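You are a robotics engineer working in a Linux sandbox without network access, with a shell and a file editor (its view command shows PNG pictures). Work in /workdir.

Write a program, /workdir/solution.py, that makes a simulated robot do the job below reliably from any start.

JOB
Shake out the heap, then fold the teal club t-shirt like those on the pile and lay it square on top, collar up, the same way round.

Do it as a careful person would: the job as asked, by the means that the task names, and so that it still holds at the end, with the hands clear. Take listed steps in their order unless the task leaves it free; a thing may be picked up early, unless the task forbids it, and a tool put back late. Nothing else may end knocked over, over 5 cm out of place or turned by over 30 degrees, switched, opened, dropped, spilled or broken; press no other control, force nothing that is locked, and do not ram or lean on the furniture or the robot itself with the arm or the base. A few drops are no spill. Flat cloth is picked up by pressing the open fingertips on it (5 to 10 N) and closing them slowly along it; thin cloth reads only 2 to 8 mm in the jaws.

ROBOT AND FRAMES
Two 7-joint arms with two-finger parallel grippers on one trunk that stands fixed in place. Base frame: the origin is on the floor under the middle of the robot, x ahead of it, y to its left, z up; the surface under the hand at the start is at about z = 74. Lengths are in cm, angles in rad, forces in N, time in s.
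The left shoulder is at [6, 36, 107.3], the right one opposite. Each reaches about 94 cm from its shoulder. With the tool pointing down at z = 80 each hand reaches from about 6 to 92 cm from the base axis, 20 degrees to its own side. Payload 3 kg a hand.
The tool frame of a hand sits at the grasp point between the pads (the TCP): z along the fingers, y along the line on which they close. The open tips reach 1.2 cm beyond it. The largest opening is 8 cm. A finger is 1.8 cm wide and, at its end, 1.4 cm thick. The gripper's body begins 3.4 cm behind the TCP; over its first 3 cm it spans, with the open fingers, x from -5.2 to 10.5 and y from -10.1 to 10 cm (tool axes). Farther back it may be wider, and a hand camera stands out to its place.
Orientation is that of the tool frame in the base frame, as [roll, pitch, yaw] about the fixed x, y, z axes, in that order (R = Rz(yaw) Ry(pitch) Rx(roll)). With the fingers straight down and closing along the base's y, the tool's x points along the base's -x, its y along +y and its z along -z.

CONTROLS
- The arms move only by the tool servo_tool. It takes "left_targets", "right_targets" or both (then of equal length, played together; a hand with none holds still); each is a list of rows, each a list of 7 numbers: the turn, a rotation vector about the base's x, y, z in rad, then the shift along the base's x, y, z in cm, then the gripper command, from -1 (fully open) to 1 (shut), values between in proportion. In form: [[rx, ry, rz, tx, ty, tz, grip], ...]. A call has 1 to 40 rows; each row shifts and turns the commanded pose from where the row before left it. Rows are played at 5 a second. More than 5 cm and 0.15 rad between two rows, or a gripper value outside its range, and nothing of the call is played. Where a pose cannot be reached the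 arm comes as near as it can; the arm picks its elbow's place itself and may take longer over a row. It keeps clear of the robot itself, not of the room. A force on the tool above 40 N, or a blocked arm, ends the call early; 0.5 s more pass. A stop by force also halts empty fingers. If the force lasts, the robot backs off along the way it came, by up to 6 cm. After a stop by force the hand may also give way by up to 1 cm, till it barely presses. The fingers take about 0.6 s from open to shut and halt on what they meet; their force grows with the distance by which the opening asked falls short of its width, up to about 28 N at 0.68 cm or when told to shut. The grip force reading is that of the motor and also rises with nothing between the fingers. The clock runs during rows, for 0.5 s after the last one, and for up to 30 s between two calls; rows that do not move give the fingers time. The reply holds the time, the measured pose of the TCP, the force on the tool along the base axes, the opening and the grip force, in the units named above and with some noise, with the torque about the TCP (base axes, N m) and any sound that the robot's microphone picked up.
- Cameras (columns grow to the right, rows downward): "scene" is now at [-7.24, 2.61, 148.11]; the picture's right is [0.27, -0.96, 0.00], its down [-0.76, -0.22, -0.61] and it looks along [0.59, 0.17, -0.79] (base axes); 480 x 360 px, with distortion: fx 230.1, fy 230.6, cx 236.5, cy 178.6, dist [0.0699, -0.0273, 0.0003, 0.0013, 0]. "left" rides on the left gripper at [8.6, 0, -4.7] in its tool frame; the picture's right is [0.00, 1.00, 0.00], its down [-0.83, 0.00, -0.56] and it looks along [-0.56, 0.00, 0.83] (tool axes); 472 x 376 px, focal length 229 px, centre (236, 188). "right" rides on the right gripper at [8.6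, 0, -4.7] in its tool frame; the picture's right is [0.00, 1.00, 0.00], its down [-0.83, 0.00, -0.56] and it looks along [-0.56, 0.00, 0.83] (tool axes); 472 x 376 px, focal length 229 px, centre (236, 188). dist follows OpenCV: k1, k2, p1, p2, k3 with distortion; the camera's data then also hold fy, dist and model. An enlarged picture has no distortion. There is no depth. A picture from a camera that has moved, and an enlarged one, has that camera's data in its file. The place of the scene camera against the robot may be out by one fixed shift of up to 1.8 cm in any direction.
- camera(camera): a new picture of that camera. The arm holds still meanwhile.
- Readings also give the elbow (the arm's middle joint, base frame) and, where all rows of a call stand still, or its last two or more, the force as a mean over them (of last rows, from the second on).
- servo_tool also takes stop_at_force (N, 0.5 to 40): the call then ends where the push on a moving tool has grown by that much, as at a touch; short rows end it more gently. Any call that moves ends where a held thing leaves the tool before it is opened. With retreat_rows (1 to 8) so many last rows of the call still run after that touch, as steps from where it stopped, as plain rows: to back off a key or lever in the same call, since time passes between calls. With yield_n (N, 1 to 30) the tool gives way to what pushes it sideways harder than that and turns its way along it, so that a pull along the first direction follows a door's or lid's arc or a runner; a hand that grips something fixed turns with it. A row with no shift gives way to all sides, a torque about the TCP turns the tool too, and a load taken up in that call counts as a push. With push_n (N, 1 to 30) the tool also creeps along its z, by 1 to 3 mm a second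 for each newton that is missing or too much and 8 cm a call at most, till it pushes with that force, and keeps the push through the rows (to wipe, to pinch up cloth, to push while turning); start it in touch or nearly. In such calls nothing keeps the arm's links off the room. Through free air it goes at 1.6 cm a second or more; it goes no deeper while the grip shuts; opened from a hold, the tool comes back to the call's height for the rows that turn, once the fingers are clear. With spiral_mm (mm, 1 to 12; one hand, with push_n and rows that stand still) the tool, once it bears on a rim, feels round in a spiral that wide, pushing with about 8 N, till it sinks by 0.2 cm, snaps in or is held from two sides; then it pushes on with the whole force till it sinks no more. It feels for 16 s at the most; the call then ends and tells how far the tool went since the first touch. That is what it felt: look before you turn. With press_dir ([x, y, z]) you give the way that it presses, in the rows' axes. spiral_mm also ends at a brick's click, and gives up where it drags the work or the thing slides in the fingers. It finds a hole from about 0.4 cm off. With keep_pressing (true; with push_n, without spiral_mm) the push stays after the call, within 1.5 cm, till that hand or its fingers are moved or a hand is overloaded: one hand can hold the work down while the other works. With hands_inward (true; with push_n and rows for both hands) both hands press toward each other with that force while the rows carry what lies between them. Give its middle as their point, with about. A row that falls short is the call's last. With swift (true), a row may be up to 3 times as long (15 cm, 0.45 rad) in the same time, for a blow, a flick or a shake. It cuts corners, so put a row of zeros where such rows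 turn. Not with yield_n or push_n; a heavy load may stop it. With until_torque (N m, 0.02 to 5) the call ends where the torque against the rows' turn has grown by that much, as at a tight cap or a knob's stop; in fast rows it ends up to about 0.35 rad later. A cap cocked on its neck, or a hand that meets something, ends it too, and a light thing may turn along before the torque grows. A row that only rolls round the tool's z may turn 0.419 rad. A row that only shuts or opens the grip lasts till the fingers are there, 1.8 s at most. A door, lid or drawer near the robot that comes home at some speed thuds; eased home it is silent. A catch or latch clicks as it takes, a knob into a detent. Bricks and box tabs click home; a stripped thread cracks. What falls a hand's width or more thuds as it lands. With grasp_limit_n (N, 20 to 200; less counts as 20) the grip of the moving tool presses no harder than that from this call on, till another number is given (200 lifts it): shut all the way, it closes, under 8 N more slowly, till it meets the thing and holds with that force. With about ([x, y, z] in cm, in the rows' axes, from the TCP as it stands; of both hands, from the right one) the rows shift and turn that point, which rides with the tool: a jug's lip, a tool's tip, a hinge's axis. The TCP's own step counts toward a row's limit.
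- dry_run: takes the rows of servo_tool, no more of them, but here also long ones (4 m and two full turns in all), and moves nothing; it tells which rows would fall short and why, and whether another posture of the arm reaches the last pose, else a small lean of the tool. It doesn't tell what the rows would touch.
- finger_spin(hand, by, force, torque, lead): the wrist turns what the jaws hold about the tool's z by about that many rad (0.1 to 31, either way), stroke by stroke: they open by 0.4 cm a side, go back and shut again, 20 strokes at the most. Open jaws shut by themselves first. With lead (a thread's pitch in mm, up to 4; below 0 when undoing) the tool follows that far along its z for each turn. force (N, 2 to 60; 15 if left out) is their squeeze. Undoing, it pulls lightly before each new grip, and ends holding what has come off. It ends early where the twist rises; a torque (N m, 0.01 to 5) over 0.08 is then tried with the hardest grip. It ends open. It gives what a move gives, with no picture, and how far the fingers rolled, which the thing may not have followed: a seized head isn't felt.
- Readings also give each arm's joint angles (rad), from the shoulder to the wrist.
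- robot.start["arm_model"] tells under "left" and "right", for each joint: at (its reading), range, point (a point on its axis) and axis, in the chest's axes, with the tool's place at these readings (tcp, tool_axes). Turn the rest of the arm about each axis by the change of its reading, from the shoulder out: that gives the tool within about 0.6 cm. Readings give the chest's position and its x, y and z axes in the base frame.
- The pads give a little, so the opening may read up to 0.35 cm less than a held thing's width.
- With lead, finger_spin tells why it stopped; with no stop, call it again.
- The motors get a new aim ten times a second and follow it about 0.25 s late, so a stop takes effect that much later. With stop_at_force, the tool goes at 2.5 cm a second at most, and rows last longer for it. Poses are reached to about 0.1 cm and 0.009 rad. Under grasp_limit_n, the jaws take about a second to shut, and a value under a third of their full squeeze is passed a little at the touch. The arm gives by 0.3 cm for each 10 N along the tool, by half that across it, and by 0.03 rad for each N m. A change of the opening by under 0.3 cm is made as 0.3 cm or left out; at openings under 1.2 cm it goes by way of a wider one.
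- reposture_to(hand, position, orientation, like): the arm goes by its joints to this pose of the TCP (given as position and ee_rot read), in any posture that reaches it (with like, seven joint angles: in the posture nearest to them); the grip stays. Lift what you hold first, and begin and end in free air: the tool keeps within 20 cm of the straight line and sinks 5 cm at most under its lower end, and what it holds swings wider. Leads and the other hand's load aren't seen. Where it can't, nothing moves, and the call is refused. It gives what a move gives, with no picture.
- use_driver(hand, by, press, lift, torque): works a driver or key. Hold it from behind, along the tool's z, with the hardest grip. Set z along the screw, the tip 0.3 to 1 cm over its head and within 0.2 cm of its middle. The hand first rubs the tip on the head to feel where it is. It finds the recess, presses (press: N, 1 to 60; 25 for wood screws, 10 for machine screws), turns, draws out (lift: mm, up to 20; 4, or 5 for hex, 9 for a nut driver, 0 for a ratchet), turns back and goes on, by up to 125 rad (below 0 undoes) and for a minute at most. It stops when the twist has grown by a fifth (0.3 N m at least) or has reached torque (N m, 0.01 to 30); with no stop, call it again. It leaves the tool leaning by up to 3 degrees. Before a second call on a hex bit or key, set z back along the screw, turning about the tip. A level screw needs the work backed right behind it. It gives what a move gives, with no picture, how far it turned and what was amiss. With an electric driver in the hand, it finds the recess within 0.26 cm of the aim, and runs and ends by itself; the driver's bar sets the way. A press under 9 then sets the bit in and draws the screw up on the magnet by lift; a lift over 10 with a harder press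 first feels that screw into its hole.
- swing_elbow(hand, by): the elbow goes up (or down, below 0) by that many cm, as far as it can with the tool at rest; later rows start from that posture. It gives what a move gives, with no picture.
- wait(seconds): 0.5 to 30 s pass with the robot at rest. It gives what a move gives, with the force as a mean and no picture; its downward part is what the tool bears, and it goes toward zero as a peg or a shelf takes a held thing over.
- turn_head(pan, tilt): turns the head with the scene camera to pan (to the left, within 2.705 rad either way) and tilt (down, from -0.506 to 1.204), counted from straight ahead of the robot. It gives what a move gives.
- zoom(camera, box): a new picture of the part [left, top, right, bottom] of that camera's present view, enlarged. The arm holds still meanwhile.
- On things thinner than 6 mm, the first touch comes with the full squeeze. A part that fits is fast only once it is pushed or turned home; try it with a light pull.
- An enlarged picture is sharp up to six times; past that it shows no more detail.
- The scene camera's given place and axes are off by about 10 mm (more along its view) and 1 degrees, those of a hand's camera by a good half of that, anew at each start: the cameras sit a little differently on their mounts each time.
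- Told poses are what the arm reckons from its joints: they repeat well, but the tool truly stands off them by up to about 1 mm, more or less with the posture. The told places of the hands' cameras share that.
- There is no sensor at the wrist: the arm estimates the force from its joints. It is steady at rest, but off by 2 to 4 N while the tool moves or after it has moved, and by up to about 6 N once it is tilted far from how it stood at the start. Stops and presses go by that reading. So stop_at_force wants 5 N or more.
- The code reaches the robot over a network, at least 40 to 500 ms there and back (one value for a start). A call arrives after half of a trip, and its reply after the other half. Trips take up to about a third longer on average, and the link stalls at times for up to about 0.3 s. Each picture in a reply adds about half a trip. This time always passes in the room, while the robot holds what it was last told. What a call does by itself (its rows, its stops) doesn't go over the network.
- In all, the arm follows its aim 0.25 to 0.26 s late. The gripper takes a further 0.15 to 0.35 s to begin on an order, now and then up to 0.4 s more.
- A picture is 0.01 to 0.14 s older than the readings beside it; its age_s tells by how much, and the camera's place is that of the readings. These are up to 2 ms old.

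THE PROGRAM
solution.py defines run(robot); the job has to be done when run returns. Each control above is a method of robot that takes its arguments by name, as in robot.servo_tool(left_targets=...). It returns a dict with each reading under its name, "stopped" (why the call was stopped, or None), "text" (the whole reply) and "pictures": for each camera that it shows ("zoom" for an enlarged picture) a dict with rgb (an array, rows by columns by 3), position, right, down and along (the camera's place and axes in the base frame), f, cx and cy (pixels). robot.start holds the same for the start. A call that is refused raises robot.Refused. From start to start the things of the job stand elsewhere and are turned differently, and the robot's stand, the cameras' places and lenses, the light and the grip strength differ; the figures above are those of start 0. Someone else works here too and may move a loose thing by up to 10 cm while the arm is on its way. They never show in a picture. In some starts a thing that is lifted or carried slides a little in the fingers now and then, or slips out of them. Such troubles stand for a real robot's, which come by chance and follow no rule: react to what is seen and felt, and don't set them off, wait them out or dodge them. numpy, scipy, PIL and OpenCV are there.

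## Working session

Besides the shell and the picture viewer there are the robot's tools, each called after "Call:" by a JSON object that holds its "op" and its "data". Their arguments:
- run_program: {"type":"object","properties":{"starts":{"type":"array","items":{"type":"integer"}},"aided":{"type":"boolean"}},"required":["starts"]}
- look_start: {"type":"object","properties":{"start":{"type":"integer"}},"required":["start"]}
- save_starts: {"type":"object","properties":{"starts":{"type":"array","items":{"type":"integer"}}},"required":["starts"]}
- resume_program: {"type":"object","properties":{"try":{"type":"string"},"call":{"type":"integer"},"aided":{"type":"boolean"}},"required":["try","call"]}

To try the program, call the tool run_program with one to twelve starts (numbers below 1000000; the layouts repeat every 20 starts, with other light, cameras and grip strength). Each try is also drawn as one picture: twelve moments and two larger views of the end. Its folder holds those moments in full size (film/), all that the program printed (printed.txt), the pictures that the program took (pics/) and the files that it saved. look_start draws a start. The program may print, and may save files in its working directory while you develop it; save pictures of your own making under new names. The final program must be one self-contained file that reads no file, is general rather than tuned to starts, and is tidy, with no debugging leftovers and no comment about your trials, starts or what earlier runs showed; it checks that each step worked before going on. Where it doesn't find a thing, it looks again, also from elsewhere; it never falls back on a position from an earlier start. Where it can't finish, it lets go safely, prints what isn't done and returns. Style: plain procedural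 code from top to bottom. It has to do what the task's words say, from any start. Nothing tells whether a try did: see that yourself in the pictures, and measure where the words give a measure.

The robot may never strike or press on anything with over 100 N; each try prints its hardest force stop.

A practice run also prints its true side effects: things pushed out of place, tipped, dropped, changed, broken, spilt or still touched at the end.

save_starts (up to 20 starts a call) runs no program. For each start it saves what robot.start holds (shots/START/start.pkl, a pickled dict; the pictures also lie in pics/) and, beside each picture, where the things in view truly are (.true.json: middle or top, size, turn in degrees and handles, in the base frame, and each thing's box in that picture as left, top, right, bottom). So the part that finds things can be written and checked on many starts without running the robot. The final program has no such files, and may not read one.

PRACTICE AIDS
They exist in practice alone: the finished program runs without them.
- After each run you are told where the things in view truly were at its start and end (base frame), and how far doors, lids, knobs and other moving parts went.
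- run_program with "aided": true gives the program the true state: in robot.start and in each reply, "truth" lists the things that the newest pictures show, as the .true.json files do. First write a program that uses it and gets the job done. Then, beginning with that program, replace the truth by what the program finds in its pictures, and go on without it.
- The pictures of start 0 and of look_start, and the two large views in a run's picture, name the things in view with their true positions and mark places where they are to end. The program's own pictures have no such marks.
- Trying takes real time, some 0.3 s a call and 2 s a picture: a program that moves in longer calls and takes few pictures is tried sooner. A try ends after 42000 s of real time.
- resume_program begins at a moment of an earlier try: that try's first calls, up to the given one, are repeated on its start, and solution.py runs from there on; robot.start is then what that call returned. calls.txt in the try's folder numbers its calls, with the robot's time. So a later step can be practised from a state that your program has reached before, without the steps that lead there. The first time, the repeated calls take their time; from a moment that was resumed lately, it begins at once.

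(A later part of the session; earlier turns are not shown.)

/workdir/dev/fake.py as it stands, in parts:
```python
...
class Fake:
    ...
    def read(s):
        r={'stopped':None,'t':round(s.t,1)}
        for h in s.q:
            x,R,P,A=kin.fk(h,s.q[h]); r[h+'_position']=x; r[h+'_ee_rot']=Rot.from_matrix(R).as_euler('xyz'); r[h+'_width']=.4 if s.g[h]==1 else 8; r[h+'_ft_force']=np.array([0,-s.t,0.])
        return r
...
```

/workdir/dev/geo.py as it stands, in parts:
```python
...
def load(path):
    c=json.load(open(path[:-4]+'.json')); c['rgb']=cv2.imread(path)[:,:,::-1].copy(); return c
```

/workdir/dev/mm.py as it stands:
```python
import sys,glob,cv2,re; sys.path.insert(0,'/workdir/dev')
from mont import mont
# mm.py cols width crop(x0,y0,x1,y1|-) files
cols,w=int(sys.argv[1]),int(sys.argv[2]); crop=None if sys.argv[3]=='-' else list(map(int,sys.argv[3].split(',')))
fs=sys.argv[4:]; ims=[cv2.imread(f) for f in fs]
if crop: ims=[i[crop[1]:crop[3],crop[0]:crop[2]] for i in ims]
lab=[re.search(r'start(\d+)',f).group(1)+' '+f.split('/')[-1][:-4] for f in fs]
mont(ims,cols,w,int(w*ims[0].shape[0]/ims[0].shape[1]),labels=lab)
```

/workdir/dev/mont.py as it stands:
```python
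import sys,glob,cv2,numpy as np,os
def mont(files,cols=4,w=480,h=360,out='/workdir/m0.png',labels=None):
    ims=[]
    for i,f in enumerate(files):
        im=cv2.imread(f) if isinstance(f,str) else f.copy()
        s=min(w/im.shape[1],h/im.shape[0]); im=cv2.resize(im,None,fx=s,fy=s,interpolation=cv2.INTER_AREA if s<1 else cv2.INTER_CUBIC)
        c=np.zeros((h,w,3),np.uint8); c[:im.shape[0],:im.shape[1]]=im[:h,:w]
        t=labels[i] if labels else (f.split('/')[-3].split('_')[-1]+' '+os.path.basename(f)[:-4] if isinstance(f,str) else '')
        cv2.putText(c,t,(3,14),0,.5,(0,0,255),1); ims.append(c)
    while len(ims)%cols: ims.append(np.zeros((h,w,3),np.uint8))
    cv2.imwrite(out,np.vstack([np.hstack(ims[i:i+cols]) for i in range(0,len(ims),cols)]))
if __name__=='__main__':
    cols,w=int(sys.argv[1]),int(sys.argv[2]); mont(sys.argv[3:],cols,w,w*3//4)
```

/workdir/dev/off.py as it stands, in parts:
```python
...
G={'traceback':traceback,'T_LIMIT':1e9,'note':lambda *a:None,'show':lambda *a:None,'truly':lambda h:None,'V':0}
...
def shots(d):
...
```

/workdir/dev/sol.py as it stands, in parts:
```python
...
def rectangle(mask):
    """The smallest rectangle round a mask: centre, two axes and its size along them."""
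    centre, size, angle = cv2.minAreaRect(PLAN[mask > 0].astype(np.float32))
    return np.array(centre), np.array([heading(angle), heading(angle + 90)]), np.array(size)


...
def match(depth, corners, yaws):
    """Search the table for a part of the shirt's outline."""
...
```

Call:
{"op": "run_program", "data": {"starts": [9,17,23,36,20,25,26,27,31,33,38,39], "aided": true}}

```text
start 9: the program ran to its end; ended at 218 s after 101 calls; force stops 0; side effects: none; picture: runs/026_start9/film.png
truly, at the start (base frame, cm): teal club t-shirt middle [48.5, -0.2, 78.4], its own corners (two of the hem, then the upper outer ends) [[57.9, -0.5, 74.3], [47.2, -1.9, 74.2], [57.9, 11.3, 75.2], [54.6, -6.9, 74.1]], the middle of its top edge [38.0, 4.2, 74.4], 12% lying open; folded club t-shirt middle [44.4, -34.1, 76.9], turned -95.0 degrees; folded club t-shirt middle [45.0, -34.4, 74.9], turned -96.0 degrees; yellow cloth middle [70.6, -47.2, 76.6], its own corners [[68.4, -47.0, 74.1], [72.8, -57.8, 75.6], [77.9, -39.7, 76.0], [74.0, -33.7, 74.2]], 21% lying open
truly, at the end (base frame, cm): teal club t-shirt middle [43.0, -34.1, 79.2], its own corners (two of the hem, then the upper outer ends) [[58.3, -29.3, 78.6], [57.4, -41.7, 78.5], [51.8, -34.3, 80.3], [49.9, -33.7, 78.4]], the middle of its top edge [60.3, -33.5, 78.1], 29% lying open; folded club t-shirt middle [44.4, -34.1, 76.9], turned -95.0 degrees; folded club t-shirt middle [45.0, -34.4, 74.9], turned -96.0 degrees
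PLACED print [-0.5 -0.3] 2 far 0.3 near 0.3 left [-0.7 -0.   0.1  0.1  0. ] right [-0.5  0.1  0.7  1.   1.1] bulge 0.3 wide 1.1 t 217.9
DONE
calls 101 sim 217.9 real 5823

start 17: the program ran to its end; ended at 239 s after 102 calls; force stops 0; side effects: none; picture: runs/026_start17/film.png
truly, at the start (base frame, cm): teal club t-shirt middle [44.6, 8.6, 78.4], its own corners (two of the hem, then the upper outer ends) [[53.9, 9.7, 74.3], [43.6, 6.7, 74.2], [52.0, 21.4, 75.2], [51.7, 2.9, 74.1]], the middle of its top edge [33.5, 11.2, 74.4], 12% lying open; folded club t-shirt middle [46.3, -32.8, 76.9], turned -87.0 degrees; folded club t-shirt middle [47.2, -33.2, 74.9], turned -88.0 degrees
truly, at the end (base frame, cm): teal club t-shirt middle [44.4, -32.6, 79.5], its own corners (two of the hem, then the upper outer ends) [[58.7, -26.6, 78.3], [60.9, -40.3, 78.6], [51.3, -33.6, 78.8], [53.7, -33.0, 80.1]], the middle of its top edge [61.1, -31.7, 78.1], 28% lying open; folded club t-shirt middle [46.3, -32.8, 76.9], turned -87.0 degrees; folded club t-shirt middle [47.2, -33.2, 74.9], turned -88.0 degrees
PLACED print [-0.3 -0.2] -1 far -0.7 near 0.8 left [0.9 1.2 1.3 1.2 1.2] right [-0.4 -0.   0.2  0.4  0.4] bulge 0.3 wide 1.7 t 239.1
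DONE
calls 102 sim 239.1 real 5853

start 23: the program ran to its end; ended at 559 s after 237 calls; force stops 0; side effects: none; picture: runs/026_start23/film.png
truly, at the start (base frame, cm): teal club t-shirt middle [43.0, 15.6, 78.4], its own corners (two of the hem, then the upper outer ends) [[33.8, 13.8, 74.3], [43.8, 17.5, 74.2], [36.3, 2.3, 75.2], [35.5, 20.7, 74.1]], the middle of its top edge [54.2, 13.6, 74.4], 12% lying open; folded club t-shirt middle [49.4, -29.4, 76.9], turned -81.0 degrees
truly, at the end (base frame, cm): teal club t-shirt middle [48.1, -29.4, 79.5], its own corners (two of the hem, then the upper outer ends) [[58.6, -23.7, 78.9], [61.2, -31.8, 78.1], [55.2, -23.3, 81.0], [56.0, -27.6, 79.7]], the middle of its top edge [66.2, -27.4, 78.1], 28% lying open; folded club t-shirt middle [49.4, -29.4, 76.9], turned -81.0 degrees; folded club t-shirt middle [50.1, -29.6, 74.9], turned -83.0 degrees
LOST the shirt does not lie flat t 141.6
LOST the sleeve could not be pinched t 254.3
PLACED print [ 1. -1.] -1 far 1.0 near -0.1 left [-0.7 -0.4  0.  -0.  -0.1] right [-0.9 -0.5 -0.3  0.   0.3] bulge 0.2 wide 0.2 t 558.5
DONE
calls 237 sim 558.5 real 9081

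start 36: the program ran to its end; ended at 258 s after 111 calls; force stops 0; side effects: none; picture: runs/026_start36/film.png
truly, at the start (base frame, cm): teal club t-shirt middle [46.2, 7.0, 78.4], its own corners (two of the hem, then the upper outer ends) [[36.9, 6.4, 74.3], [47.3, 8.8, 74.2], [37.9, -5.3, 75.2], [39.5, 13.1, 74.1]], the middle of its top edge [57.1, 3.6, 74.4], 12% lying open; folded club t-shirt middle [46.8, -38.9, 76.9], turned -91.0 degrees; folded club t-shirt middle [47.7, -39.4, 74.9], turned -92.0 degrees
truly, at the end (base frame, cm): teal club t-shirt middle [45.7, -38.5, 79.5], its own corners (two of the hem, then the upper outer ends) [[58.7, -34.4, 78.7], [61.3, -46.4, 78.1], [55.7, -35.6, 80.0], [52.8, -39.3, 79.0]], the middle of its top edge [63.2, -38.5, 78.1], 28% lying open; folded club t-shirt middle [46.8, -38.9, 76.9], turned -90.0 degrees; folded club t-shirt middle [47.7, -39.4, 74.9], turned -92.0 degrees
PLACED print [ 0.5 -1.3] -1 far 1.0 near 0.0 left [-0.5  0.   0.5  0.5  0.5] right [-0.5  0.3  0.8  0.8  0.8] bulge 0.5 wide 1.3 t 258.1
DONE
calls 111 sim 258.1 real 6407

start 20: the program ran to its end; ended at 269 s after 106 calls; force stops 0; side effects: none; picture: runs/026_start20/film.png
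truly, at the start (base frame, cm): teal club t-shirt middle [47.5, 8.2, 78.4], its own corners (two of the hem, then the upper outer ends) [[56.7, 9.8, 74.3], [46.6, 6.2, 74.2], [54.3, 21.4, 75.2], [54.9, 2.9, 74.1]], the middle of its top edge [36.3, 10.3, 74.4], 12% lying open; folded club t-shirt middle [51.4, -33.0, 76.9], turned -84.0 degrees; folded club t-shirt middle [52.3, -33.4, 74.9], turned -85.0 degrees; yellow cloth middle [79.0, -33.2, 76.6], its own corners [[76.8, -33.4, 74.1], [83.3, -43.1, 75.6], [84.5, -24.4, 76.0], [79.5, -19.3, 74.2]], 21% lying open
truly, at the end (base frame, cm): teal club t-shirt middle [50.3, -32.6, 79.5], its own corners (two of the hem, then the upper outer ends) [[62.3, -25.7, 78.5], [65.8, -37.9, 78.1], [58.8, -30.6, 80.8], [58.7, -31.1, 78.4]], the middle of its top edge [68.1, -29.3, 78.1], 28% lying open; folded club t-shirt middle [51.4, -33.0, 76.9], turned -84.0 degrees; folded club t-shirt middle [52.3, -33.4, 74.9], turned -85.0 degrees
PLACED print [0.7 0. ] 1 far 1.6 near -0.1 left [-0.6  0.3  1.   0.9  0.2] right [-0.5 -0.4  0.3  0.6  0.7] bulge 0.6 wide 1.3 t 268.6
DONE
calls 106 sim 268.6 real 6280

start 25: the program ran to its end; ended at 631 s after 273 calls; force stops 0; side effects: none; picture: runs/026_start25/film.png
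truly, at the start (base frame, cm): teal club t-shirt middle [46.7, 7.0, 78.4], its own corners (two of the hem, then the upper outer ends) [[56.0, 8.0, 74.3], [45.7, 5.2, 74.2], [54.4, 19.7, 75.2], [53.7, 1.2, 74.1]], the middle of its top edge [35.7, 9.9, 74.4], 12% lying open; yellow cloth middle [75.1, -36.5, 76.6], its own corners [[72.8, -36.6, 74.1], [78.6, -46.7, 75.6], [81.2, -28.1, 76.0], [76.5, -22.7, 74.2]], 21% lying open; folded club t-shirt middle [47.6, -34.3, 76.9], turned -88.0 degrees; folded club t-shirt middle [48.4, -34.7, 74.9], turned -90.0 degrees
truly, at the end (base frame, cm): teal club t-shirt middle [45.7, -34.1, 79.2], its own corners (two of the hem, then the upper outer ends) [[60.5, -28.4, 78.6], [60.8, -39.6, 78.6], [53.4, -28.3, 79.9], [53.4, -36.0, 78.6]], the middle of its top edge [63.3, -33.7, 78.1], 28% lying open; folded club t-shirt middle [47.6, -34.3, 76.9], turned -88.0 degrees; folded club t-shirt middle [48.4, -34.7, 74.9], turned -90.0 degrees
PLACED print [-0.1 -2.2] -2 far 0.8 near 0.5 left [-0.5 -0.6 -0.3 -0.1 -0.2] right [0.1 0.4 0.9 1.3 1.2] bulge 0.3 wide 1.2 t 313.9
LOST the shirt does not lie square on the pile t 313.9
PLACED print [-0.3 -1.2] 0 far 0.4 near 0.6 left [-0.8 -0.5  0.2  0.4  0. ] right [-0.5  0.1  0.1  0.   0.2] bulge 0.4 wide 0.4 t 631.0
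DONE
calls 273 sim 631.0 real 9692

start 26: the program ran to its end; ended at 281 s after 100 calls; force stops 0; side effects: none; picture: runs/026_start26/film.png
truly, at the start (base frame, cm): teal club t-shirt middle [45.0, 8.8, 78.4], its own corners (two of the hem, then the upper outer ends) [[54.3, 10.3, 74.3], [44.1, 6.8, 74.2], [52.0, 21.9, 75.2], [52.3, 3.4, 74.1]], the middle of its top edge [33.9, 11.0, 74.4], 12% lying open; folded club t-shirt middle [48.5, -34.3, 76.9], turned -83.0 degrees; folded club t-shirt middle [49.2, -34.5, 74.9], turned -85.0 degrees
truly, at the end (base frame, cm): teal club t-shirt middle [46.1, -33.7, 79.8], its own corners (two of the hem, then the upper outer ends) [[58.3, -27.2, 78.6], [58.3, -40.2, 78.1], [54.5, -30.8, 81.0], [53.9, -33.0, 78.7]], the middle of its top edge [63.1, -30.7, 78.1], 27% lying open; folded club t-shirt middle [48.5, -34.4, 76.9], turned -83.0 degrees; folded club t-shirt middle [49.2, -34.5, 74.9], turned -85.0 degrees
PLACED print [0.2 0.3] 2 far -0.5 near 0.7 left [0.3 0.3 0.7 0.5 0.2] right [-1.  -1.2 -0.9 -0.8 -0.8] bulge 0.4 wide -0.2 t 280.6
DONE
calls 100 sim 280.6 real 6515

start 27: the program ran to its end; ended at 295 s after 102 calls; force stops 0; side effects: none; picture: runs/026_start27/film.png
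truly, at the start (base frame, cm): teal club t-shirt middle [44.9, 6.1, 78.4], its own corners (two of the hem, then the upper outer ends) [[54.2, 7.2, 74.3], [43.9, 4.3, 74.2], [52.5, 18.9, 75.2], [52.0, 0.4, 74.1]], the middle of its top edge [33.9, 8.9, 74.4], 12% lying open; folded club t-shirt middle [45.7, -34.2, 76.9], turned -87.0 degrees; folded club t-shirt middle [46.5, -34.6, 74.9], turned -89.0 degrees; yellow cloth middle [73.8, -37.1, 76.6], its own corners [[71.5, -37.2, 74.1], [77.4, -47.3, 75.6], [79.8, -28.7, 76.0], [75.1, -23.3, 74.2]], 21% lying open
truly, at the end (base frame, cm): teal club t-shirt middle [44.0, -34.0, 79.3], its own corners (two of the hem, then the upper outer ends) [[58.1, -28.0, 78.6], [59.4, -37.4, 78.1], [53.2, -30.3, 79.9], [50.6, -35.0, 78.4]], the middle of its top edge [61.1, -31.3, 78.1], 27% lying open; folded club t-shirt middle [45.7, -34.2, 76.9], turned -87.0 degrees; folded club t-shirt middle [46.5, -34.6, 74.9], turned -89.0 degrees
PLACED print [0. 0.] 3 far 0.0 near 0.6 left [-1.1 -0.6  0.4  0.5  0.6] right [-1.  -0.8 -0.7 -0.4 -0.2] bulge 0.3 wide 0.3 t 293.8
DONE
calls 102 sim 293.8 real 6597

start 31: the program ran to its end; ended at 508 s after 225 calls; force stops 0; side effects: none; picture: runs/026_start31/film.png
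truly, at the start (base frame, cm): teal club t-shirt middle [45.5, 6.9, 78.4], its own corners (two of the hem, then the upper outer ends) [[54.8, 8.1, 74.3], [44.6, 5.0, 74.2], [53.0, 19.8, 75.2], [52.7, 1.3, 74.1]], the middle of its top edge [34.5, 9.6, 74.4], 12% lying open; folded club t-shirt middle [47.3, -32.9, 76.9], turned -85.0 degrees; folded club t-shirt middle [48.0, -33.0, 74.9], turned -86.0 degrees; yellow cloth middle [75.0, -36.0, 76.6], its own corners [[72.8, -36.1, 74.1], [78.8, -46.0, 75.6], [80.9, -27.4, 76.0], [76.1, -22.1, 74.2]], 21% lying open
truly, at the end (base frame, cm): teal club t-shirt middle [45.0, -32.9, 79.2], its own corners (two of the hem, then the upper outer ends) [[58.7, -28.8, 80.5], [61.9, -41.0, 78.2], [51.5, -28.1, 79.8], [54.4, -33.4, 79.3]], the middle of its top edge [61.2, -31.9, 79.1], 27% lying open; folded club t-shirt middle [47.3, -32.9, 76.9], turned -85.0 degrees; folded club t-shirt middle [48.0, -33.0, 74.9], turned -86.0 degrees
PLACED print [-2. -0.] 1 far -1.1 near 1.4 left [0.1 1.3 2.7 3.  2.8] right [-1.  -0.1  0.5  0.6  0.6] bulge 0.4 wide 3.5 t 228.1
LOST the shirt sticks out from the pile t 228.1
PLACED print [-1.7 -0.3] 0 far -1.2 near 1.2 left [-1.1 -0.1  0.7  0.8  0.9] right [-1.2 -0.6  0.1  1.   0.9] bulge 0.4 wide 1.7 t 507.6
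DONE
calls 225 sim 507.6 real 8499

start 33: the program ran to its end; ended at 269 s after 111 calls; force stops 0; side effects: none; picture: runs/026_start33/film.png
truly, at the start (base frame, cm): teal club t-shirt middle [45.5, 7.5, 78.4], its own corners (two of the hem, then the upper outer ends) [[36.2, 6.9, 74.3], [46.6, 9.3, 74.2], [37.2, -4.9, 75.2], [38.8, 13.6, 74.1]], the middle of its top edge [56.4, 4.0, 74.4], 12% lying open; folded club t-shirt middle [46.1, -38.5, 76.9], turned -91.0 degrees; folded club t-shirt middle [46.9, -38.9, 74.9], turned -92.0 degrees; yellow cloth middle [73.5, -41.9, 76.6], its own corners [[71.2, -41.9, 74.1], [76.5, -52.3, 75.6], [80.0, -33.8, 76.0], [75.6, -28.2, 74.2]], 21% lying open
truly, at the end (base frame, cm): teal club t-shirt middle [44.6, -37.6, 79.5], its own corners (two of the hem, then the upper outer ends) [[59.4, -32.2, 79.6], [57.2, -43.7, 78.3], [53.2, -36.2, 79.7], [50.9, -37.8, 78.6]], the middle of its top edge [61.6, -35.1, 78.1], 27% lying open; folded club t-shirt middle [46.1, -38.5, 76.9], turned -91.0 degrees; folded club t-shirt middle [46.9, -38.9, 74.9], turned -92.0 degrees
PLACED print [ 0.8 -0.2] 2 far 0.0 near -0.2 left [-0.6  0.4  0.9  0.9  0.6] right [-0.6 -0.6 -0.9 -0.6 -0.6] bulge 0.4 wide 0.3 t 268.7
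DONE
calls 111 sim 268.7 real 6365

start 38: the program ran to its end; ended at 231 s after 102 calls; force stops 0; side effects: none; picture: runs/026_start38/film.png
truly, at the start (base frame, cm): teal club t-shirt middle [47.1, 4.3, 78.4], its own corners (two of the hem, then the upper outer ends) [[56.5, 4.9, 74.3], [46.0, 2.5, 74.2], [55.4, 16.6, 75.2], [53.8, -1.8, 74.1]], the middle of its top edge [36.2, 7.7, 74.4], 12% lying open; yellow cloth middle [73.4, -40.5, 76.6], its own corners [[71.2, -40.5, 74.1], [76.4, -50.9, 75.6], [79.9, -32.4, 76.0], [75.5, -26.8, 74.2]], 21% lying open; folded club t-shirt middle [46.0, -37.0, 76.9], turned -91.0 degrees; folded club t-shirt middle [46.8, -37.5, 74.9], turned -92.0 degrees
truly, at the end (base frame, cm): teal club t-shirt middle [44.6, -35.7, 79.3], its own corners (two of the hem, then the upper outer ends) [[58.6, -32.1, 78.7], [58.9, -41.8, 78.3], [52.8, -32.5, 79.9], [52.5, -38.9, 78.6]], the middle of its top edge [62.0, -32.8, 78.1], 27% lying open; folded club t-shirt middle [46.0, -37.0, 76.9], turned -91.0 degrees; folded club t-shirt middle [46.8, -37.5, 74.9], turned -92.0 degrees
PLACED print [0.4 1. ] 4 far 0.4 near 0.4 left [0.1 1.1 1.9 1.9 1.6] right [-1.1 -1.1 -0.9 -0.6 -0.6] bulge 0.5 wide 1.0 t 231.0
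DONE
calls 102 sim 231.0 real 6065

start 39: the program ran to its end; ended at 239 s after 90 calls; force stops 0; side effects: none; picture: runs/026_start39/film.png
truly, at the start (base frame, cm): teal club t-shirt middle [45.7, 4.6, 78.4], its own corners (two of the hem, then the upper outer ends) [[55.1, 5.2, 74.3], [44.6, 2.8, 74.2], [54.0, 16.9, 75.2], [52.5, -1.5, 74.1]], the middle of its top edge [34.8, 7.9, 74.4], 12% lying open; yellow cloth middle [72.4, -40.1, 76.6], its own corners [[70.2, -40.1, 74.1], [75.5, -50.4, 75.6], [78.9, -31.9, 76.0], [74.4, -26.3, 74.2]], 21% lying open; folded club t-shirt middle [45.0, -36.8, 76.9], turned -90.0 degrees; folded club t-shirt middle [45.8, -37.2, 74.9], turned -92.0 degrees
truly, at the end (base frame, cm): teal club t-shirt middle [43.7, -36.4, 79.5], its own corners (two of the hem, then the upper outer ends) [[56.8, -32.0, 78.9], [59.6, -43.4, 78.2], [53.4, -32.5, 80.8], [51.3, -38.7, 78.5]], the middle of its top edge [61.4, -35.9, 78.1], 27% lying open; folded club t-shirt middle [45.0, -36.8, 76.9], turned -90.0 degrees; folded club t-shirt middle [45.8, -37.2, 74.9], turned -92.0 degrees
PLACED print [ 0.8 -0.5] 1 far 0.8 near -0.2 left [-0.5 -0.2  0.3  0.3  0.3] right [-1.  -0.5  0.3  0.3  0.5] bulge 0.3 wide 0.8 t 237.8
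DONE
calls 90 sim 237.8 real 6606
```

```bash
cd /workdir; fs=""; for d in runs/026_start*; do fs="$fs $(ls $d/d*pile.png | tail -1)"; done; python3 dev/mm.py 6 320 320,150,510,370 $fs; cat > dev/tc.py <<'E'
import sys,re,glob,json,numpy as np,pickle
for d in sys.argv[1:]:
    s=int(re.search(r'start(\d+)',d).group(1))%20; T=None
    for f in glob.glob(f'/workdir/shots/{s}/pics/*.true.json'):
        for t in json.load(open(f))['things']:
            if 'folded' in t['name'] and t['centre'][2]>76: T=t
    if not T: continue
    pile=pickle.load(open(d+'/state.pkl','rb'))[1]
    a=np.radians(T['yaw']+90); R=np.array([[np.cos(a),np.sin(a)],[-np.sin(a),np.cos(a)]])
    for l in open(d+'/log.txt'):
        if '# truth' in l:
            t=eval(l[l.index('{'):]); loc=lambda p:((np.array(p)[...,:2]-T['centre'][:2])@R.T).round(1).tolist()
            print(d[5:],'est',loc(pile['centre']),'%.1f z %.1f'%(pile['yaw']-T['yaw']-90,pile['z']),'L %.1f W %.1f'%(pile['length'],pile['width']),'| mid',loc(t['centre']),'corners',loc(t['corners']),'neck',loc(t['neck']),'hem',loc(t['own_corners'][:2]),'top',t['top_z'])
E
python3 dev/tc.py runs/026_start*; python3 dev/story.py runs/026_start{23,25,31}
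```

```text
026_start17 est [-0.3, -0.1] 0.0 z 78.0 L 35.5 W 28.1 | mid [-1.9, 0.3] corners [[14.1, -13.0], [14.5, 15.1], [-17.7, 13.2], [-17.2, -13.4]] neck [14.8, 0.3] hem [[12.7, 5.5], [14.2, -8.3]] top 82.5
026_start20 est [-0.5, -0.1] 1.1 z 77.4 L 34.9 W 27.8 | mid [-1.1, 0.5] corners [[14.5, -14.0], [16.0, 12.8], [-17.5, 12.5], [-16.0, -13.2]] neck [17.0, 1.9] hem [[11.6, 6.1], [13.8, -6.4]] top 82.2
026_start23 est [-0.5, -0.3] 0.5 z 77.6 L 34.9 W 27.7 | mid [-1.3, 0.2] corners [[15.7, -14.1], [15.6, 13.4], [-16.6, 12.8], [-16.4, -13.3]] neck [16.9, -0.7] hem [[10.0, 4.2], [11.3, -4.2]] top 82.2
026_start25 est [-0.5, -0.1] 0.1 z 76.6 L 35.0 W 27.9 | mid [-1.4, -0.2] corners [[14.4, -15.2], [14.6, 11.3], [-17.4, 13.1], [-17.5, -12.4]] neck [16.0, -2.0] hem [[13.6, 6.2], [13.6, -8.6]] top 82.4
026_start25 est [-0.5, -0.1] 0.1 z 76.6 L 35.0 W 27.9 | mid [-1.8, 0.3] corners [[14.1, -14.4], [14.8, 13.1], [-18.1, 12.2], [-17.6, -13.1]] neck [15.8, 0.0] hem [[13.2, 5.4], [13.1, -5.8]] top 81.5
026_start26 est [-0.4, 0.0] -0.8 z 78.4 L 34.8 W 27.7 | mid [-2.3, 1.0] corners [[14.1, -12.7], [14.8, 13.9], [-16.4, 14.1], [-16.9, -12.1]] neck [14.9, 1.9] hem [[10.6, 6.0], [9.0, -7.0]] top 83.0
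026_start27 est [-0.6, -0.0] 0.2 z 77.0 L 34.5 W 27.6 | mid [-1.7, 0.3] corners [[15.4, -12.8], [15.0, 13.6], [-17.9, 12.7], [-16.5, -12.5]] neck [15.5, 2.1] hem [[12.7, 5.5], [13.5, -3.9]] top 81.5
026_start31 est [-0.5, -0.0] 0.1 z 76.2 L 35.6 W 28.2 | mid [-2.4, 0.6] corners [[11.5, -14.8], [11.9, 16.2], [-18.8, 12.9], [-18.7, -13.0]] neck [14.5, 1.2] hem [[14.0, 8.6], [14.5, -8.9]] top 81.7
026_start31 est [-0.5, -0.0] 0.1 z 76.2 L 35.6 W 28.2 | mid [-2.3, 0.1] corners [[12.6, -13.6], [12.7, 15.2], [-18.3, 12.2], [-18.6, -11.8]] neck [13.9, -0.3] hem [[11.7, 3.0], [13.8, -9.4]] top 81.9
026_start33 est [-0.6, -0.0] 1.0 z 78.0 L 34.7 W 27.5 | mid [-1.5, 0.9] corners [[14.2, -11.9], [15.6, 13.7], [-17.3, 12.3], [-16.6, -13.0]] neck [15.4, 3.7] hem [[13.2, 6.5], [11.2, -5.0]] top 82.3
026_start36 est [-0.6, 0.0] 1.0 z 77.4 L 34.7 W 27.5 | mid [-1.1, 0.4] corners [[14.0, -14.2], [15.3, 12.5], [-17.5, 12.5], [-16.7, -13.3]] neck [16.4, 0.7] hem [[11.8, 4.7], [14.6, -7.2]] top 82.0
026_start38 est [-0.4, -0.1] 1.0 z 77.4 L 34.2 W 27.2 | mid [-1.4, 1.3] corners [[15.4, -10.1], [14.0, 15.2], [-17.6, 12.3], [-15.9, -13.2]] neck [15.9, 4.5] hem [[12.5, 5.1], [13.0, -4.6]] top 81.6
026_start39 est [-0.5, -0.1] 0.0 z 77.8 L 34.7 W 27.5 | mid [-1.3, 0.4] corners [[13.3, -14.8], [15.7, 13.3], [-17.1, 12.8], [-16.5, -12.2]] neck [16.4, 0.9] hem [[11.8, 4.8], [14.6, -6.6]] top 82.5
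026_start9 est [-0.5, -0.2] 1.9 z 76.8 L 35.0 W 28.0 | mid [-1.4, -0.1] corners [[14.3, -13.7], [14.0, 13.3], [-17.9, 12.7], [-16.6, -13.6]] neck [15.8, 2.0] hem [[13.4, 6.0], [13.6, -6.4]] top 81.8
== runs/026_start23
   hangR 38 h1:20 ke_tip:0.54 hangL 66 s0:1 ke_tip:0.0 ke_tip:0.68 span68.5 span70.7 <s0:2 h0:8> far41/24 diag[51] 0.24/14.6
   106s oulder:0.34 span56.4 <s1:16 h0:8> FLAT[63] 0.71 3.0 p98 [63]LOST the shirt does not lie flat t 141.6
   middle:0.36 hangL 53 nk:19 ke_tip:0.1 hangR 77 nk:86 ke_tip:0.61 span89.0 span89.0 <nk:6 nk:87> far47/15 diag[105] 1.7/53.8
   239s pinch out of reach left [66.6 56.4 51.7  0.   0. ] pinch out of reach left [66.6 56.4 51.8  0.   0. ] [115]LOST the sleeve could not be pinched t 254.3
   hangL 67 s0:9 ke_tip:0.31 hangR 74 h0:2 ke_tip:0.46 span76.0 span79.0 <s0:10 h0:2> far35/21 diag[154] 1.1/9.7
   338s corner:0.34 hangL 77 s1:3 ke_tip:0.48 span73.0 span74.0 <s1:3 h1:3> far45/24 diag[182] 0.32/7.2
   397s oulder:0.36 span61.8 <s0:16 h1:3> FLAT[194] 0.41 0.6 p0 layers:0.34,0.37 FLAT[205] 0.34 0.14 p101 layers:0.32,0.34 strip layers:0.73,0.59 PLACED DONE
== runs/026_start25
   hangR 38 h1:25 ke_tip:0.48 hangL 77 s1:2 ke_tip:0.71 span74.1 <s1:2 h1:12> far31/36 diag[46] 0.78/23.5
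   87s corner:0.37 hangL 77 s0:4 ke_tip:0.41 span76.2 <s0:4 h0:3> far40/26 diag[74] 0.2/7.8
   140s oulder:0.37 span62.2 <s1:18 h0:2> FLAT[86] 0.6 0.09 p117 layers:0.34,0.34 FLAT[97] 0.23 0.21 p0 layers:0.37,0.48 FLAT[107] 0.3 0.11 p120 layers:0.34,0.41 strip STOP[129] in row 7 (right hand): the held thing left the tool; the comm layers:0.71,0.75 PLACED [139]LOST the shirt does not lie square on the pile t 313.9
   m_pile:0.85 hangR 63 s0:3 ke_tip:0.68 hangL 76 h1:3 ke_tip:0.44 span74.5 <h1:5 s1:1> far46/21 diag[181] 1.5/26.1
   400s corner:0.34 hangL 71 s0:4 ke_tip:0.44 span76.2 <s0:3 h0:3> far42/25 diag[208] 0.24/7.5
   458s oulder:0.37 span62.4 <s1:17 h0:3> FLAT[220] 0.54 0.06 p118 layers:0.34,0.37 FLAT[231] 0.29 0.2 p0 layers:0.37,0.37 FLAT[241] 0.29 0.07 p118 layers:0.41,0.34 strip layers:0.82,0.78 PLACED DONE
== runs/026_start31
   hangR 38 h1:23 ke_tip:0.38 hangL 77 s1:1 ke_tip:0.38 span80.4 <s1:2 h1:3> far45/27 diag[46] 0.28/7.4
   83s oulder:0.32 span59.3 <s0:15 h1:3> FLAT[59] 0.44 0.15 p0 layers:0.38,0.38 FLAT[69] 0.3 0.11 p104 layers:0.32,0.38 strip layers:0.7,0.7 PLACED [100]LOST the shirt sticks out from the pile t 228.1
   m_pile:0.26 hangR 77 nk:18 ke_tip:0.42 hangL 72 h0:10 ke_tip:0.8 span73.5 <h0:14 s0:8> far25/32 diag[142] 1.31/34.2
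   310s corner:0.32 hangL 77 s1:3 ke_tip:0.38 span73.9 span78.1 <s1:3 h1:3> far40/28 diag[171] 0.49/9.5
   367s oulder:0.35 span60.5 <s0:16 h1:3> FLAT[183] 0.48 0.44 p0 layers:0.38,0.38 FLAT[193] 0.31 0.1 p114 layers:0.38,0.32 strip layers:0.67,0.74 PLACED DONE
```

View /workdir/m0.png

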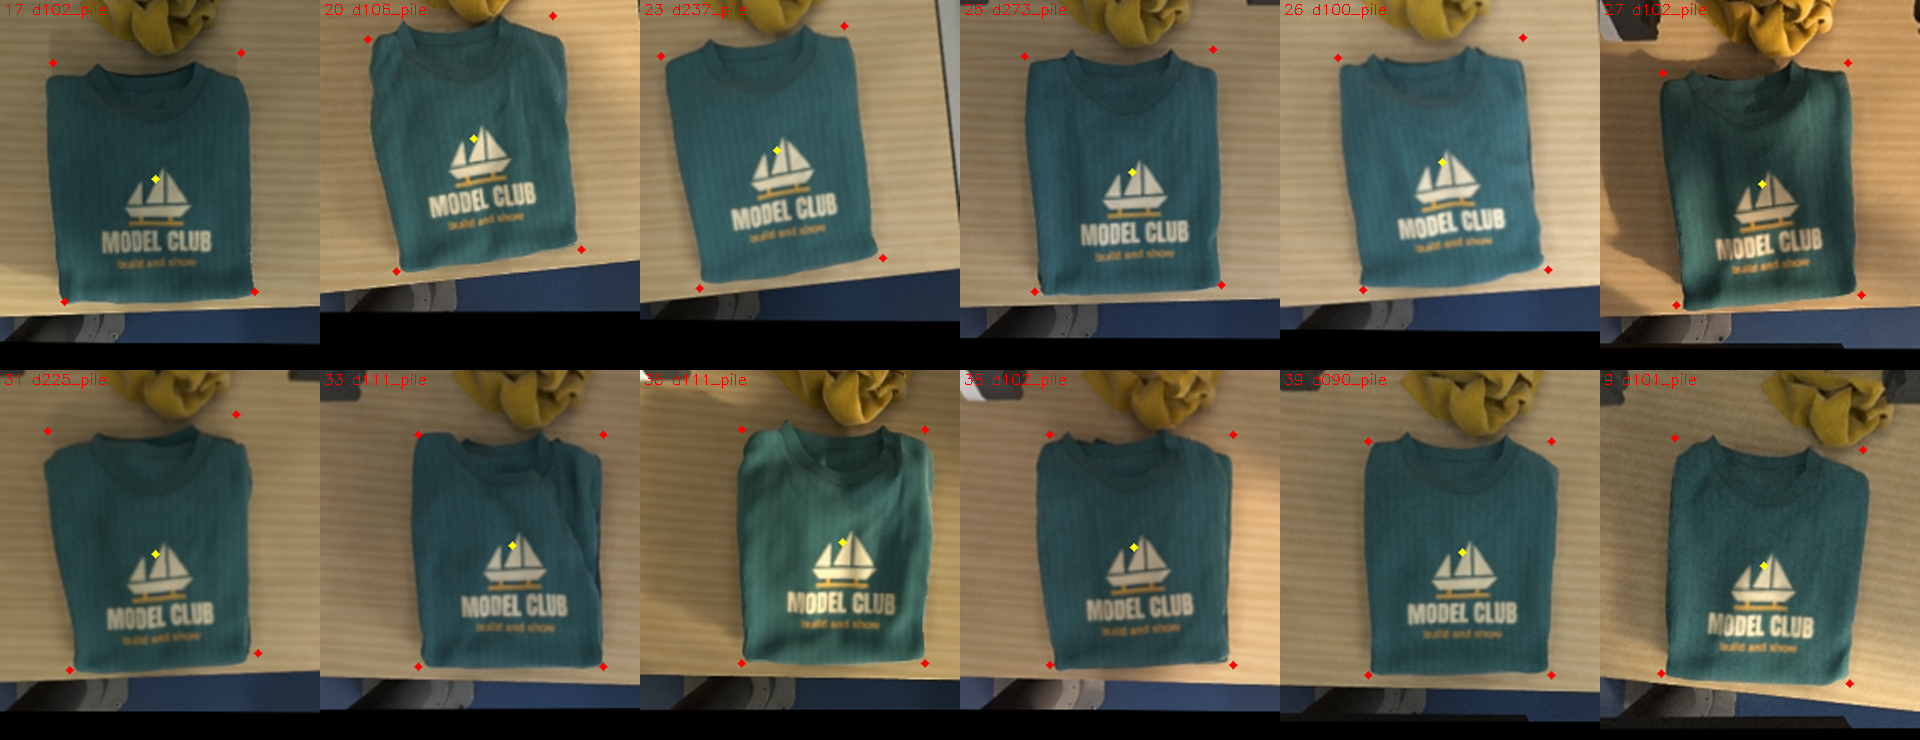

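```bash
cd /workdir; cat > dev/hi.py <<'E'
from off import *
import json
def truth(d):
    s=int(re.search(r'start(\d+)',d).group(1))%20
    for f in glob.glob(f'/workdir/shots/{s}/pics/*.true.json'):
        for t in json.load(open(f))['things']:
            if 'folded' in t['name'] and t['centre'][2]>76: return t
    return {'centre':[*(G['pile']['centre']+[.5,0]),77],'yaw':G['pile']['yaw']-90}
def hi(d,f,z,k=10):
    p=geo.load(f); p['position']=p['position']+G['camera_shift']; T=truth(d); yaw=T['yaw']+90
    a=np.arange(22,-22,-1/k); l=np.arange(19,-19,-1/k)
    pts=np.array(T['centre'][:2])+a[:,None,None]*G['heading'](yaw)+l[None,:,None]*G['heading'](yaw+90)
    im=G['sample'](p,G['at_height'](pts,z))[0]; im=np.clip(im*110/np.median(im[150:300,100:280,1]),0,255).astype(np.uint8)[...,::-1].copy()
    cv2.rectangle(im,(int(4.7*k),int(3.4*k)),(int(33.3*k),int(40.6*k)),(0,0,255),1); return im
if __name__=='__main__':
    ims=[];lab=[]
    for d in sys.argv[2:]:
        pre=d.endswith('-'); d=d.rstrip('-'); S=list(shots(d))
        for n,who,f,T in S:
            if (who=='fold_shirt/look_down/photo' if pre else 'check_pile' in who):
                ims.append(hi(d,f,G['pile']['z']+(0 if pre else 2))); lab.append(d[5:]+' %d'%n)
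                if pre: break
    mont(ims,int(sys.argv[1]),380,440,labels=lab)
E
python3 dev/hi.py 5 runs/026_start{39-,33-,39,33,38,26,27,36,20,17}
```

```text
(no output)
```

View /workdir/m0.png

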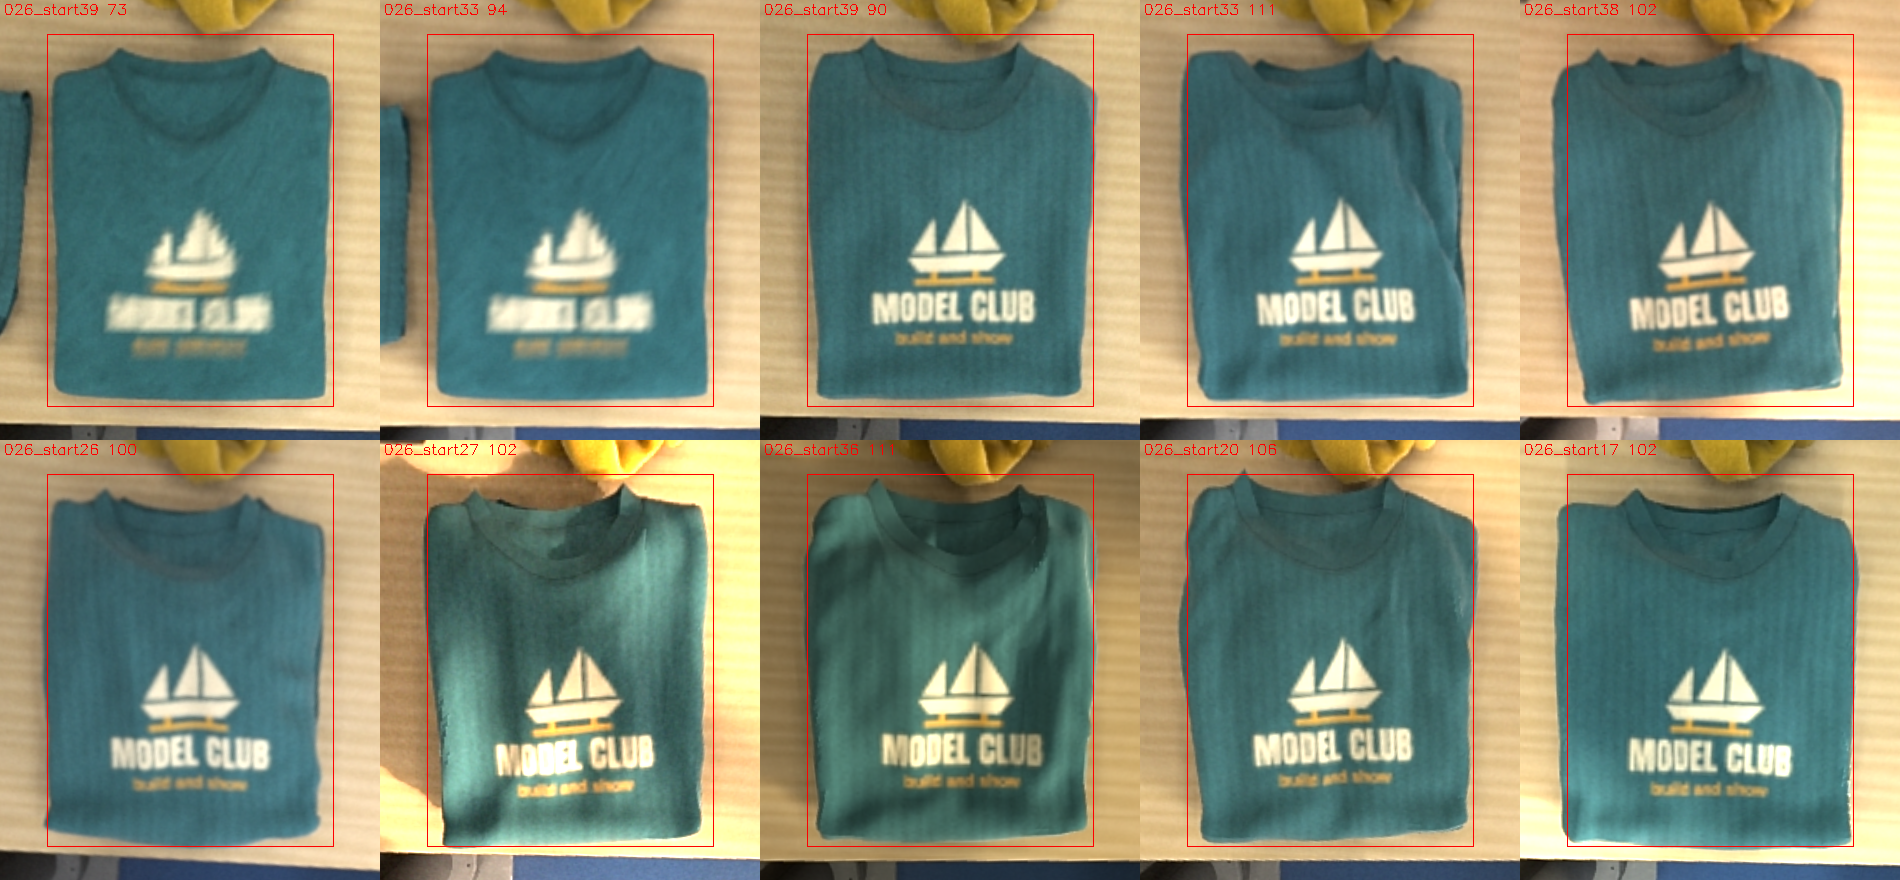

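```bash
cd /workdir; cat > dev/hangs.py <<'E'
import sys,re,numpy as np
for d in sys.argv[1:]:
    L=open(d+'/log.txt').read().split('\n'); out=''; k=0
    for i,l in enumerate(L):
        if 'strip len' in l: out=d[5:]+' '+l[l.index('off'):]+' '; k=0
        if 'pinch pinch_layers' in l: w=[v[1] for v in eval(l[l.index('{'):l.index('}')+1]).values()]
        if re.match(r'\[\d+\] servo_tool (lay_on_pile/move_abreast|take_half_line/pinch_layers/pinch rows 8)',l) and 'TRUE' in L[i+3]:
            p=[np.array(re.search(r'\[(.*?)\]',L[i+j]).group(1).split(),float) for j in (1,2)]
            t=re.search(r'TRUE (\[\[.*\]\]) neck (\[.*?\])',L[i+3]); T=np.array(eval(t.group(1))+[eval(t.group(2))])
            u=p[0]-p[1]; u[2]=0; u/=np.linalg.norm(u); q=(T-(p[0]+p[1])/2)@np.array([u,np.cross(u,[0,0,1]),[0,0,1]]).T
            k+=1
            if k==1: out+='| strip neck %4.1f sl %5.1f %5.1f'%(q[4,0],q[2,0],q[3,0])
            if k==2: out+=' %s | hang neck %4.1f %4.1f %5.1f sl (%4.1f %4.1f %5.1f) (%4.1f %4.1f %5.1f) hem %4.1f %4.1f'%(w,*q[4],*q[2],*q[3],q[0,0],q[1,0])
            if k==3: print(out,'| laid %4.1f'%q[4,0])
E
python3 dev/hangs.py runs/02[36]_start*; cat > dev/hp.py <<'E'
from off import *
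ims=[];lab=[]
for d in sys.argv[1:]:
    S=[s for s in shots(d) if 'lay_on_pile' in s[1]]
    ims.append(cv2.imread(S[-2][2])[60:330,270:480]); lab.append(d[5:])
mont(ims,6,315,405,labels=lab)
E
python3 dev/hp.py runs/026_start{33,38,26,27,20,9,39,25,36,17,23,31}
```

```text
023_start1 off 1.6 | strip neck  0.1 sl   9.3  -6.6 [0.71, 0.63] | hang neck  0.6  6.1 -32.1 sl ( 6.8  4.5 -21.6) (-1.4  1.5 -23.2) hem  5.6 -4.1 | laid -0.1
023_start10 off 0.3 | strip neck  0.1 sl   8.5  -8.1 [0.77, 0.74] | hang neck  1.3  5.7 -32.2 sl ( 2.5  3.0 -25.0) (-1.3  1.1 -25.2) hem  3.6 -7.1 | laid  0.5
023_start12 off -0.1 | strip neck  1.6 sl   6.0  -5.7 [0.71, 0.71] | hang neck  1.5  4.5 -31.0 sl ( 1.5  3.0 -21.8) (-0.9  0.3 -24.8) hem  7.5 -6.7 | laid  2.0
023_start12 off 0.4 | strip neck -0.1 sl   7.5  -6.6 [0.71, 0.69] | hang neck  1.4  3.7 -31.3 sl ( 0.5  2.0 -22.8) (-1.4  0.1 -24.4) hem  5.2 -6.5 | laid  1.3
023_start14 off -0.0 | strip neck  1.3 sl   6.5  -6.2 [1.4, 1.22] | hang neck  1.5  4.2 -31.7 sl ( 2.1  3.8 -24.5) (-2.3  1.5 -24.2) hem  3.7 -10.6 | laid  1.1
023_start15 off 1.4 | strip neck -0.5 sl   8.3  -5.7 [0.76, 0.69] | hang neck -0.8  4.2 -32.0 sl ( 6.7  3.3 -21.3) ( 0.2  1.3 -23.6) hem  4.4 -6.1 | laid -0.9
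023_start2 off 0.6 | strip neck  0.4 sl   6.0  -5.8 [0.79, 0.73] | hang neck  1.7  4.2 -30.5 sl (-0.9  2.8 -22.8) ( 0.1  0.4 -22.6) hem  4.9 -3.4 | laid  1.9
023_start4 off 0.7 | strip neck  1.6 sl   6.7  -6.0 [0.72, 0.58] | hang neck  3.9  6.0 -30.2 sl ( 4.8  4.1 -20.8) (-1.9  1.9 -22.1) hem  5.8 -2.4 | laid  2.7
023_start8 off 0.0 | strip neck  1.0 sl   5.5  -7.0 [0.82, 0.76] | hang neck  0.5  7.1 -30.3 sl ( 3.3  5.4 -20.3) ( 0.5  1.1 -22.8) hem  2.3 -7.2 | laid  0.6
026_start17 off 0.4 | strip neck  0.1 sl   6.1  -5.1 [0.74, 0.67] | hang neck  0.8  4.7 -31.2 sl (-0.9  1.1 -22.0) ( 0.1  3.4 -24.5) hem  5.2 -6.5 | laid  0.2
026_start20 off -0.3 | strip neck  2.9 sl   5.3  -7.4 [0.62, 0.62] | hang neck  0.6  4.2 -32.2 sl ( 1.2  3.1 -22.5) ( 0.2  0.0 -24.4) hem  4.9 -6.2 | laid  1.6
026_start23 off 0.4 | strip neck  0.0 sl   6.2  -6.7 [0.73, 0.59] | hang neck -1.0  4.0 -32.0 sl ( 5.4  3.6 -21.5) ( 0.2 -1.3 -24.5) hem  4.0 -4.5 | laid -0.3
026_start25 off 1.8 | strip neck -1.6 sl   7.9  -6.3 [0.71, 0.75] | hang neck -1.4  4.7 -32.0 sl ( 2.2  2.6 -23.2) ( 5.0  1.1 -24.2) hem  5.1 -6.8 | laid -1.9
026_start25 off 1.0 | strip neck -0.0 sl   8.0  -7.2 [0.82, 0.78] | hang neck  0.7  4.4 -31.4 sl ( 6.7  3.2 -20.9) (-1.6  1.2 -22.8) hem  5.5 -4.3 | laid  0.3
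026_start26 off 0.4 | strip neck  1.6 sl   6.2  -7.2 [0.71, 0.69] | hang neck  1.2  4.0 -31.3 sl ( 3.1  3.1 -21.1) (-0.1  0.4 -22.7) hem  5.8 -6.0 | laid  2.3
026_start27 off 0.5 | strip neck  0.5 sl   8.0  -7.4 [0.85, 0.64] | hang neck  1.6  4.8 -31.0 sl ( 3.5  3.8 -22.8) (-1.6 -0.0 -23.0) hem  5.5 -3.7 | laid  2.2
026_start31 off 0.2 | strip neck  1.5 sl   5.4  -5.1 [0.7, 0.7] | hang neck  1.4  4.6 -31.5 sl ( 2.3  3.1 -22.5) (-1.0  0.5 -23.9) hem  7.8 -6.6 | laid  1.9
026_start31 off 0.2 | strip neck  0.6 sl   6.8  -6.3 [0.67, 0.74] | hang neck  0.2  3.6 -30.7 sl ( 4.4  3.3 -20.6) (-1.2  0.8 -24.2) hem  3.2 -6.4 | laid -0.1
026_start33 off 1.1 | strip neck  0.9 sl   7.6  -7.1 [0.74, 0.7] | hang neck  2.8  3.2 -31.5 sl ( 4.4  3.1 -22.2) ( 0.1 -0.5 -23.0) hem  5.8 -5.4 | laid  3.5
026_start36 off 1.2 | strip neck  0.8 sl   8.8  -3.6 [0.69, 0.76] | hang neck  0.8  3.4 -31.6 sl ( 5.0  3.1 -23.4) (-0.6  1.0 -23.8) hem  4.4 -6.2 | laid  0.4
026_start38 off 0.2 | strip neck  2.8 sl   6.3  -4.8 [0.78, 0.62] | hang neck  3.4  5.7 -30.9 sl ( 5.2  4.6 -20.9) (-1.3  2.4 -23.3) hem  4.7 -4.1 | laid  4.0
026_start39 off 0.6 | strip neck  0.7 sl   8.9  -7.8 [0.78, 0.75] | hang neck  0.7  1.5 -32.0 sl ( 5.8  2.1 -22.8) (-2.0 -0.9 -23.5) hem  5.1 -4.7 | laid  1.1
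026_start9 off -0.3 | strip neck  2.2 sl   5.8  -6.2 [0.78, 0.75] | hang neck  3.4  7.2 -31.0 sl ( 1.6  5.8 -22.2) ( 0.7  2.6 -22.8) hem  5.3 -4.4 | laid  1.9
```

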